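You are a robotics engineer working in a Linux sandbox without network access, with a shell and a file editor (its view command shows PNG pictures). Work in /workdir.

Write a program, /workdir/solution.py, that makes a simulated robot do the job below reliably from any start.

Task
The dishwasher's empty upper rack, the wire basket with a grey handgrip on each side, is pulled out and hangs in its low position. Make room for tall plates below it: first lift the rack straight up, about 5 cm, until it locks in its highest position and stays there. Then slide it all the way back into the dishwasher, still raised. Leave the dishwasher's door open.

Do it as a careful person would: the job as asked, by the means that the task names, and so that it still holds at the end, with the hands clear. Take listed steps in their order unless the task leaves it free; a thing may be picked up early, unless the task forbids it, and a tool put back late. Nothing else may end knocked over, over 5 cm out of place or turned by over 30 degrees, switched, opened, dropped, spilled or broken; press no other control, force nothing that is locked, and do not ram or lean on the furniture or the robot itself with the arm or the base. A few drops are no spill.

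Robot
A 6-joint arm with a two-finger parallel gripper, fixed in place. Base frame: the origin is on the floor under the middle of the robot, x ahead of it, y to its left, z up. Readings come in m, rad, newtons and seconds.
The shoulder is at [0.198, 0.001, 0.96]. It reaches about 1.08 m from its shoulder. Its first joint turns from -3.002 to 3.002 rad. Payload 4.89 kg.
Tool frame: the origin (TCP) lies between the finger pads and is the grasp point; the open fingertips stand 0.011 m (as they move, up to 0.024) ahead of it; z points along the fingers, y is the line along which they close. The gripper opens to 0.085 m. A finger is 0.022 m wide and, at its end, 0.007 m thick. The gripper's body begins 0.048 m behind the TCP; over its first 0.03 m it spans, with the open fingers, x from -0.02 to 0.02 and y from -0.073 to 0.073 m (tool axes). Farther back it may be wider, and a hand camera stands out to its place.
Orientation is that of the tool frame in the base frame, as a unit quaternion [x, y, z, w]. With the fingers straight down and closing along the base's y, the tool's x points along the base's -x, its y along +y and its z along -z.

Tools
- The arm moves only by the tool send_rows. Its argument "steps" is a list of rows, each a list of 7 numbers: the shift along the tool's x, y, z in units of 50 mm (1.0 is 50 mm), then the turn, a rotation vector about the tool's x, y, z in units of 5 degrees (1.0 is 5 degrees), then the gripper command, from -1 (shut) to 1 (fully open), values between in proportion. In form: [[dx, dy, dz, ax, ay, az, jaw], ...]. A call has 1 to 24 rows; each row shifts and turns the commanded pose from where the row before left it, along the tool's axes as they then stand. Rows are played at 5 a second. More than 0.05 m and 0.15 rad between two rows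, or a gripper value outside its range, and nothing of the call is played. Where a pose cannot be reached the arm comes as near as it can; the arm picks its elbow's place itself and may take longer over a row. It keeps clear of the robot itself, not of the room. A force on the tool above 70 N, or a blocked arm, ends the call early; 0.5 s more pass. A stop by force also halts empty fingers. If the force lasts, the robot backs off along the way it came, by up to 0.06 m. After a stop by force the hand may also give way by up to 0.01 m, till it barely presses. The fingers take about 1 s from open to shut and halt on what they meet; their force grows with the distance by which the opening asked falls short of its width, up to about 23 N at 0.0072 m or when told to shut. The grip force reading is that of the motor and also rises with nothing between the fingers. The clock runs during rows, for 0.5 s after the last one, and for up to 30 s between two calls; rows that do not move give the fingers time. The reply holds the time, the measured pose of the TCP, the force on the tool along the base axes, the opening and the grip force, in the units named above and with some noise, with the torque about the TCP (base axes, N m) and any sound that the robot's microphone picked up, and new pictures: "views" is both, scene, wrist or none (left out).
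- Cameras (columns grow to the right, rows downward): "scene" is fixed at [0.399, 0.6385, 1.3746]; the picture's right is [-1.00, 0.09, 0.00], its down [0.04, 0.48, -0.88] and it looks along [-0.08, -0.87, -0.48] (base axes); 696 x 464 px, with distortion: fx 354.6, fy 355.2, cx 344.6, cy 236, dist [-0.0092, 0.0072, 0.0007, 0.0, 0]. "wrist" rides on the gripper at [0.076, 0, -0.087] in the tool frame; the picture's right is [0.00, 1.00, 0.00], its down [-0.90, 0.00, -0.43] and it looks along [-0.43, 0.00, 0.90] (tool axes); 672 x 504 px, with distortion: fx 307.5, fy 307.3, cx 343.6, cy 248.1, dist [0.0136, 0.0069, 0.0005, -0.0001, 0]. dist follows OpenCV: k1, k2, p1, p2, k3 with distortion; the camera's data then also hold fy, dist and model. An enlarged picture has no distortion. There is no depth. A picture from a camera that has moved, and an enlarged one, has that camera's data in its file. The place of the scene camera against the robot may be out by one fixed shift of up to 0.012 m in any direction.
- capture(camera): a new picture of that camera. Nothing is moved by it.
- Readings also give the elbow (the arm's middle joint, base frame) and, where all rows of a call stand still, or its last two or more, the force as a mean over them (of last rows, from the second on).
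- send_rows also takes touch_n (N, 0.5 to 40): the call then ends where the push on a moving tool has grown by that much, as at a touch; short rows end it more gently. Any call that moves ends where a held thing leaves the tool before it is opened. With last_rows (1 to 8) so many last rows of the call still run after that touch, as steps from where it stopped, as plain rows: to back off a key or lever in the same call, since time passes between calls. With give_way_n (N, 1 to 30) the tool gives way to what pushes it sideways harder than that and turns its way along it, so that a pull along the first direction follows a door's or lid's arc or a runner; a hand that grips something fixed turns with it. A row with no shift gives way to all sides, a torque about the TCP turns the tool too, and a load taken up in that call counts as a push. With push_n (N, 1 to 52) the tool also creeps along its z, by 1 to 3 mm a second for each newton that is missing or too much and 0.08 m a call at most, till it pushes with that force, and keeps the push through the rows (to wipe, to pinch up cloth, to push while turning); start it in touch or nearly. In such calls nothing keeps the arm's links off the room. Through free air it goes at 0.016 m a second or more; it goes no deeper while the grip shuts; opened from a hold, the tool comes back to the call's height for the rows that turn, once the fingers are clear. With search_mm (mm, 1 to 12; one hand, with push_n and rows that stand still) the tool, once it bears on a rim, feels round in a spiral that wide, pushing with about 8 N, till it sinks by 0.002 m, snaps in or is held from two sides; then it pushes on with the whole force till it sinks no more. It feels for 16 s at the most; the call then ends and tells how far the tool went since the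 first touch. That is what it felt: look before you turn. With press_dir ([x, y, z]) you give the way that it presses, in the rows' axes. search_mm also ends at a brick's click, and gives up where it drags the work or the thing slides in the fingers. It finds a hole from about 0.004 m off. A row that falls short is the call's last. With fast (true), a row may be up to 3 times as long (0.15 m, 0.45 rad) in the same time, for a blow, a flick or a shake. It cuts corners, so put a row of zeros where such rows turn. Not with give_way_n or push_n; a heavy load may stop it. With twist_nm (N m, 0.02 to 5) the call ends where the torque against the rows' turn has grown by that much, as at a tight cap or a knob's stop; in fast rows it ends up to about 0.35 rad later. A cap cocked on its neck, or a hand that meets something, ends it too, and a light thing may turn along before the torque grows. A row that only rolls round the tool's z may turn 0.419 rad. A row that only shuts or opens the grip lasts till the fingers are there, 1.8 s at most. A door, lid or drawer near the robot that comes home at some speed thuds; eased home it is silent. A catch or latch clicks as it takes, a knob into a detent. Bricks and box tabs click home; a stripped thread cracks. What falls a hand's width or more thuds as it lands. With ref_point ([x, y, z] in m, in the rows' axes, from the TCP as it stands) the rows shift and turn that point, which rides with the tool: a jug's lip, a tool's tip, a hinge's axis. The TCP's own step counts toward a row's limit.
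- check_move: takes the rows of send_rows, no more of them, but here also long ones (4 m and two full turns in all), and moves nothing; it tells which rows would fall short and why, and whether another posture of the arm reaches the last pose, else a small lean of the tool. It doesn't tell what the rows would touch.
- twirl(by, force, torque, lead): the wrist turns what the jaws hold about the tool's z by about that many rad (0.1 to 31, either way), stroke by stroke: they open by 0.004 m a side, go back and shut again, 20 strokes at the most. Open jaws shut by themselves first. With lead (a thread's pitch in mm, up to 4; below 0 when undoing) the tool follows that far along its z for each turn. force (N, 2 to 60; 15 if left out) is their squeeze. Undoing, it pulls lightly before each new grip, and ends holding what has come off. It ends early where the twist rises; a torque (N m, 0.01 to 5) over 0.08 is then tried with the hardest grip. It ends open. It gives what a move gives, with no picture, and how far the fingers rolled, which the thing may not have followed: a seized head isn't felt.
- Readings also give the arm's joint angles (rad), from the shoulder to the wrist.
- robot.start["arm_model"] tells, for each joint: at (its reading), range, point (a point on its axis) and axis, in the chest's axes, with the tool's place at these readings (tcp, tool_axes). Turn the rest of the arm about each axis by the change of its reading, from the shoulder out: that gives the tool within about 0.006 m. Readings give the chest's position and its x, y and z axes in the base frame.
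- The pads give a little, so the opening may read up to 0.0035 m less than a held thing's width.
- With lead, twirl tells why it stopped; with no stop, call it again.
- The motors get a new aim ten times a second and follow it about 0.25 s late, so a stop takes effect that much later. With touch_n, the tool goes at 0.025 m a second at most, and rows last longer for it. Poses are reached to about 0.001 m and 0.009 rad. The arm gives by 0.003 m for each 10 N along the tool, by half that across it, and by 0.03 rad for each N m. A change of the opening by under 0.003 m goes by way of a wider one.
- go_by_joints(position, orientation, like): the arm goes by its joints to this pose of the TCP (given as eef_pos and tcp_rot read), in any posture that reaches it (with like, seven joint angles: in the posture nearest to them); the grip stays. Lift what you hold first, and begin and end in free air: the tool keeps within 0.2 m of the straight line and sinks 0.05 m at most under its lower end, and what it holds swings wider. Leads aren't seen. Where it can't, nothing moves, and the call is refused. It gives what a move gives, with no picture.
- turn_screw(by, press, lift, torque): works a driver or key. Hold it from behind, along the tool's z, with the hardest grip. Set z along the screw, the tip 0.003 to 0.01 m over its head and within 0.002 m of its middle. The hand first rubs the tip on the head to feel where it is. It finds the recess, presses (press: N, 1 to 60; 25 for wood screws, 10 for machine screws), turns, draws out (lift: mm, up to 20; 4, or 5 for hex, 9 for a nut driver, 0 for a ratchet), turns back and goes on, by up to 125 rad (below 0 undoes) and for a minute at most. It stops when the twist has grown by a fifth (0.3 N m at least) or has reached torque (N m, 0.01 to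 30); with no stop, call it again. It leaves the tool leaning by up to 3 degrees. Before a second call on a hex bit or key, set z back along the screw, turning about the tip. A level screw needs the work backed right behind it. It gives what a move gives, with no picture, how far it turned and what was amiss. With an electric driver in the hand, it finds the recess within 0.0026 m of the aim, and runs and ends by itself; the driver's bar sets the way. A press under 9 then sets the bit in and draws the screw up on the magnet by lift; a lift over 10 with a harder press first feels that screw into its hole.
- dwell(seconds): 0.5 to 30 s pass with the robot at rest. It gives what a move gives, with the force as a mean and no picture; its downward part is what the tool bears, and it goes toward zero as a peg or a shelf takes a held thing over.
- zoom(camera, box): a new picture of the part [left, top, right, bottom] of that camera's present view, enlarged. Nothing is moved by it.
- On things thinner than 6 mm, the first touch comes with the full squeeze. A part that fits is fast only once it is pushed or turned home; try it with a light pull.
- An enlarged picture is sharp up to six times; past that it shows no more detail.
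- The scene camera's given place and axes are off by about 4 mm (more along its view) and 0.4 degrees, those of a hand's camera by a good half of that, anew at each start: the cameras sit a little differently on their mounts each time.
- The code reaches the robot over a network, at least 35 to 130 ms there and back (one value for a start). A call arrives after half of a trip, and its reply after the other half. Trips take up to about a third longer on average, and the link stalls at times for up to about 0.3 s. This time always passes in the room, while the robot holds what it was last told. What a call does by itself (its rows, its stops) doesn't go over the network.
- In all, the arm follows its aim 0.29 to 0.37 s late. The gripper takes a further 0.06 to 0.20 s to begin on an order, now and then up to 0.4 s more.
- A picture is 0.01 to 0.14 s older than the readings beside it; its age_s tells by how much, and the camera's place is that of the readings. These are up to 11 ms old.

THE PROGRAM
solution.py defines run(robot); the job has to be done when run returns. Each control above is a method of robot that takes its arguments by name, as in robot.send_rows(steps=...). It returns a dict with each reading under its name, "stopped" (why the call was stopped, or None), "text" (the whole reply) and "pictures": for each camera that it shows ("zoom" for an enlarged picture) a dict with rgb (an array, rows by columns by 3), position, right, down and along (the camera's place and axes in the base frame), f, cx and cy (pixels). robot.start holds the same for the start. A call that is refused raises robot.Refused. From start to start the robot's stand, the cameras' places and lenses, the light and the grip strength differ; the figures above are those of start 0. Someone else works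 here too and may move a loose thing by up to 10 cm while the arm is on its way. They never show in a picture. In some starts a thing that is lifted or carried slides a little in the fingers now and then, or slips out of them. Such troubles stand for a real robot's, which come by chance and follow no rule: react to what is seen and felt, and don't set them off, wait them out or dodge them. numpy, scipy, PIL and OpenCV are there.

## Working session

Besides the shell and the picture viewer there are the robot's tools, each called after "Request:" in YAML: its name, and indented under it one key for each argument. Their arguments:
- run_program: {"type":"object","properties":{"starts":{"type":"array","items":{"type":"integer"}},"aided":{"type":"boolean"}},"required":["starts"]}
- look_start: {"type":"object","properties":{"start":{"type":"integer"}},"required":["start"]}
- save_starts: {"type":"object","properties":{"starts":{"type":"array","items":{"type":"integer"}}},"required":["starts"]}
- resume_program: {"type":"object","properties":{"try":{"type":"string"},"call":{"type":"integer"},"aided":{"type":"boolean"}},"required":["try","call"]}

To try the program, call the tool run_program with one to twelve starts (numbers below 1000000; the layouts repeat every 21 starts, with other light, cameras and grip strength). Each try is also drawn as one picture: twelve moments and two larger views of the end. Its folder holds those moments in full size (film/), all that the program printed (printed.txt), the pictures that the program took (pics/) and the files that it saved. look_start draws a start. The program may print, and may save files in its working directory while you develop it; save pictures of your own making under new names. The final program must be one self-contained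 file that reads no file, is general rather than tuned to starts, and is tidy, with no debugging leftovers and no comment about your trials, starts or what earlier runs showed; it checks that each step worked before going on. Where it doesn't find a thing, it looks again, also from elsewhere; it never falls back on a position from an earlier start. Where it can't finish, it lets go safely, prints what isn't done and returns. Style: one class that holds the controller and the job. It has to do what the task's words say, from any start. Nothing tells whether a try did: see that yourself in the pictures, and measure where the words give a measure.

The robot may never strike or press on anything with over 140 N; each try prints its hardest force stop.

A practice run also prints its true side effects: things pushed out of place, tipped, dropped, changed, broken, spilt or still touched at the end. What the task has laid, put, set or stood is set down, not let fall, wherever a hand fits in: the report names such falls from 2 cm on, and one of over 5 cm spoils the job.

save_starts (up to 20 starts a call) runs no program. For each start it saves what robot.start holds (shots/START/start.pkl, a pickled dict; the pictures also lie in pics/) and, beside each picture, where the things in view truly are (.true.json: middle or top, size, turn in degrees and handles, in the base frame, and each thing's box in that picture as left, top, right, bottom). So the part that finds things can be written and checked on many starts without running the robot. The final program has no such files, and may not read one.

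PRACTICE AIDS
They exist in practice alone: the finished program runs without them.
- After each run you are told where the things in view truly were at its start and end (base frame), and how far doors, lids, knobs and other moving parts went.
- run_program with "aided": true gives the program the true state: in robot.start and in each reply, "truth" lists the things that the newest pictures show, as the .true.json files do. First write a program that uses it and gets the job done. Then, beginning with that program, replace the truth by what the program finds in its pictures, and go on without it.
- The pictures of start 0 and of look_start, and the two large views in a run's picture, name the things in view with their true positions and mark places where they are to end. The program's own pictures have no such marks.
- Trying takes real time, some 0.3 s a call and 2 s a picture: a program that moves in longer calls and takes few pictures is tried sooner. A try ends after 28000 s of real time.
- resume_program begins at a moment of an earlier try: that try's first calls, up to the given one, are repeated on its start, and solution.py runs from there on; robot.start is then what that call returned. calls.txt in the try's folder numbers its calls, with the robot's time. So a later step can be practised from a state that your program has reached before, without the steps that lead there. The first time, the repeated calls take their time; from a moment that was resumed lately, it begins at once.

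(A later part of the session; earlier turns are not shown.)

```bash
cd /workdir && cat vis.py ctl.py | cmp - solution.py && echo same && python3 -m py_compile solution.py && echo compiles && wc -l solution.py && grep -nE "^(import|from|class|def) " solution.py && (grep -nE "open\(|pickle|imwrite|imread|truth|\.save\(" solution.py || echo "no file access, no truth")
```

```text
same
compiles
646 solution.py
11:import itertools
13:import cv2
14:import numpy as np
15:from scipy.ndimage import gaussian_filter1d, maximum_filter1d
16:from scipy.spatial.transform import Rotation
57:def unit(vector):
61:def heading(angle):
65:def rack_axes(rack):
70:def on_rack(rack, points):
75:def shifted(rack, change):
80:def orientation(z, x):
87:def project(picture, points):
103:def line(u, v, z):
108:def button_line(side):
112:def button_edges(side):
120:def seen_from_above():
138:def seen_from_front():
155:def best(matches):
160:def prepare(picture, finger_tip):
168:def in_view(picture, pixels):
174:def sample(picture, pixels):
182:def plan_view(picture, middle, offsets):
198:def bar_map(grey, edge, seen, axis, length):
211:def rim_candidates(picture, bearing, cell=0.003, count=200):
242:def pieces_of(model, lengths=(0.02, 0.02, 0.006), points=7):
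253:def agreement(picture, rack, model, changes, blur):
283:def fit_pose(picture, rack, model, spans, steps):
296:def fit_rim(picture, rack):
303:def buttons_show(picture, rack):
317:class RackJob:
645:def run(robot):
no file access, no truth
```

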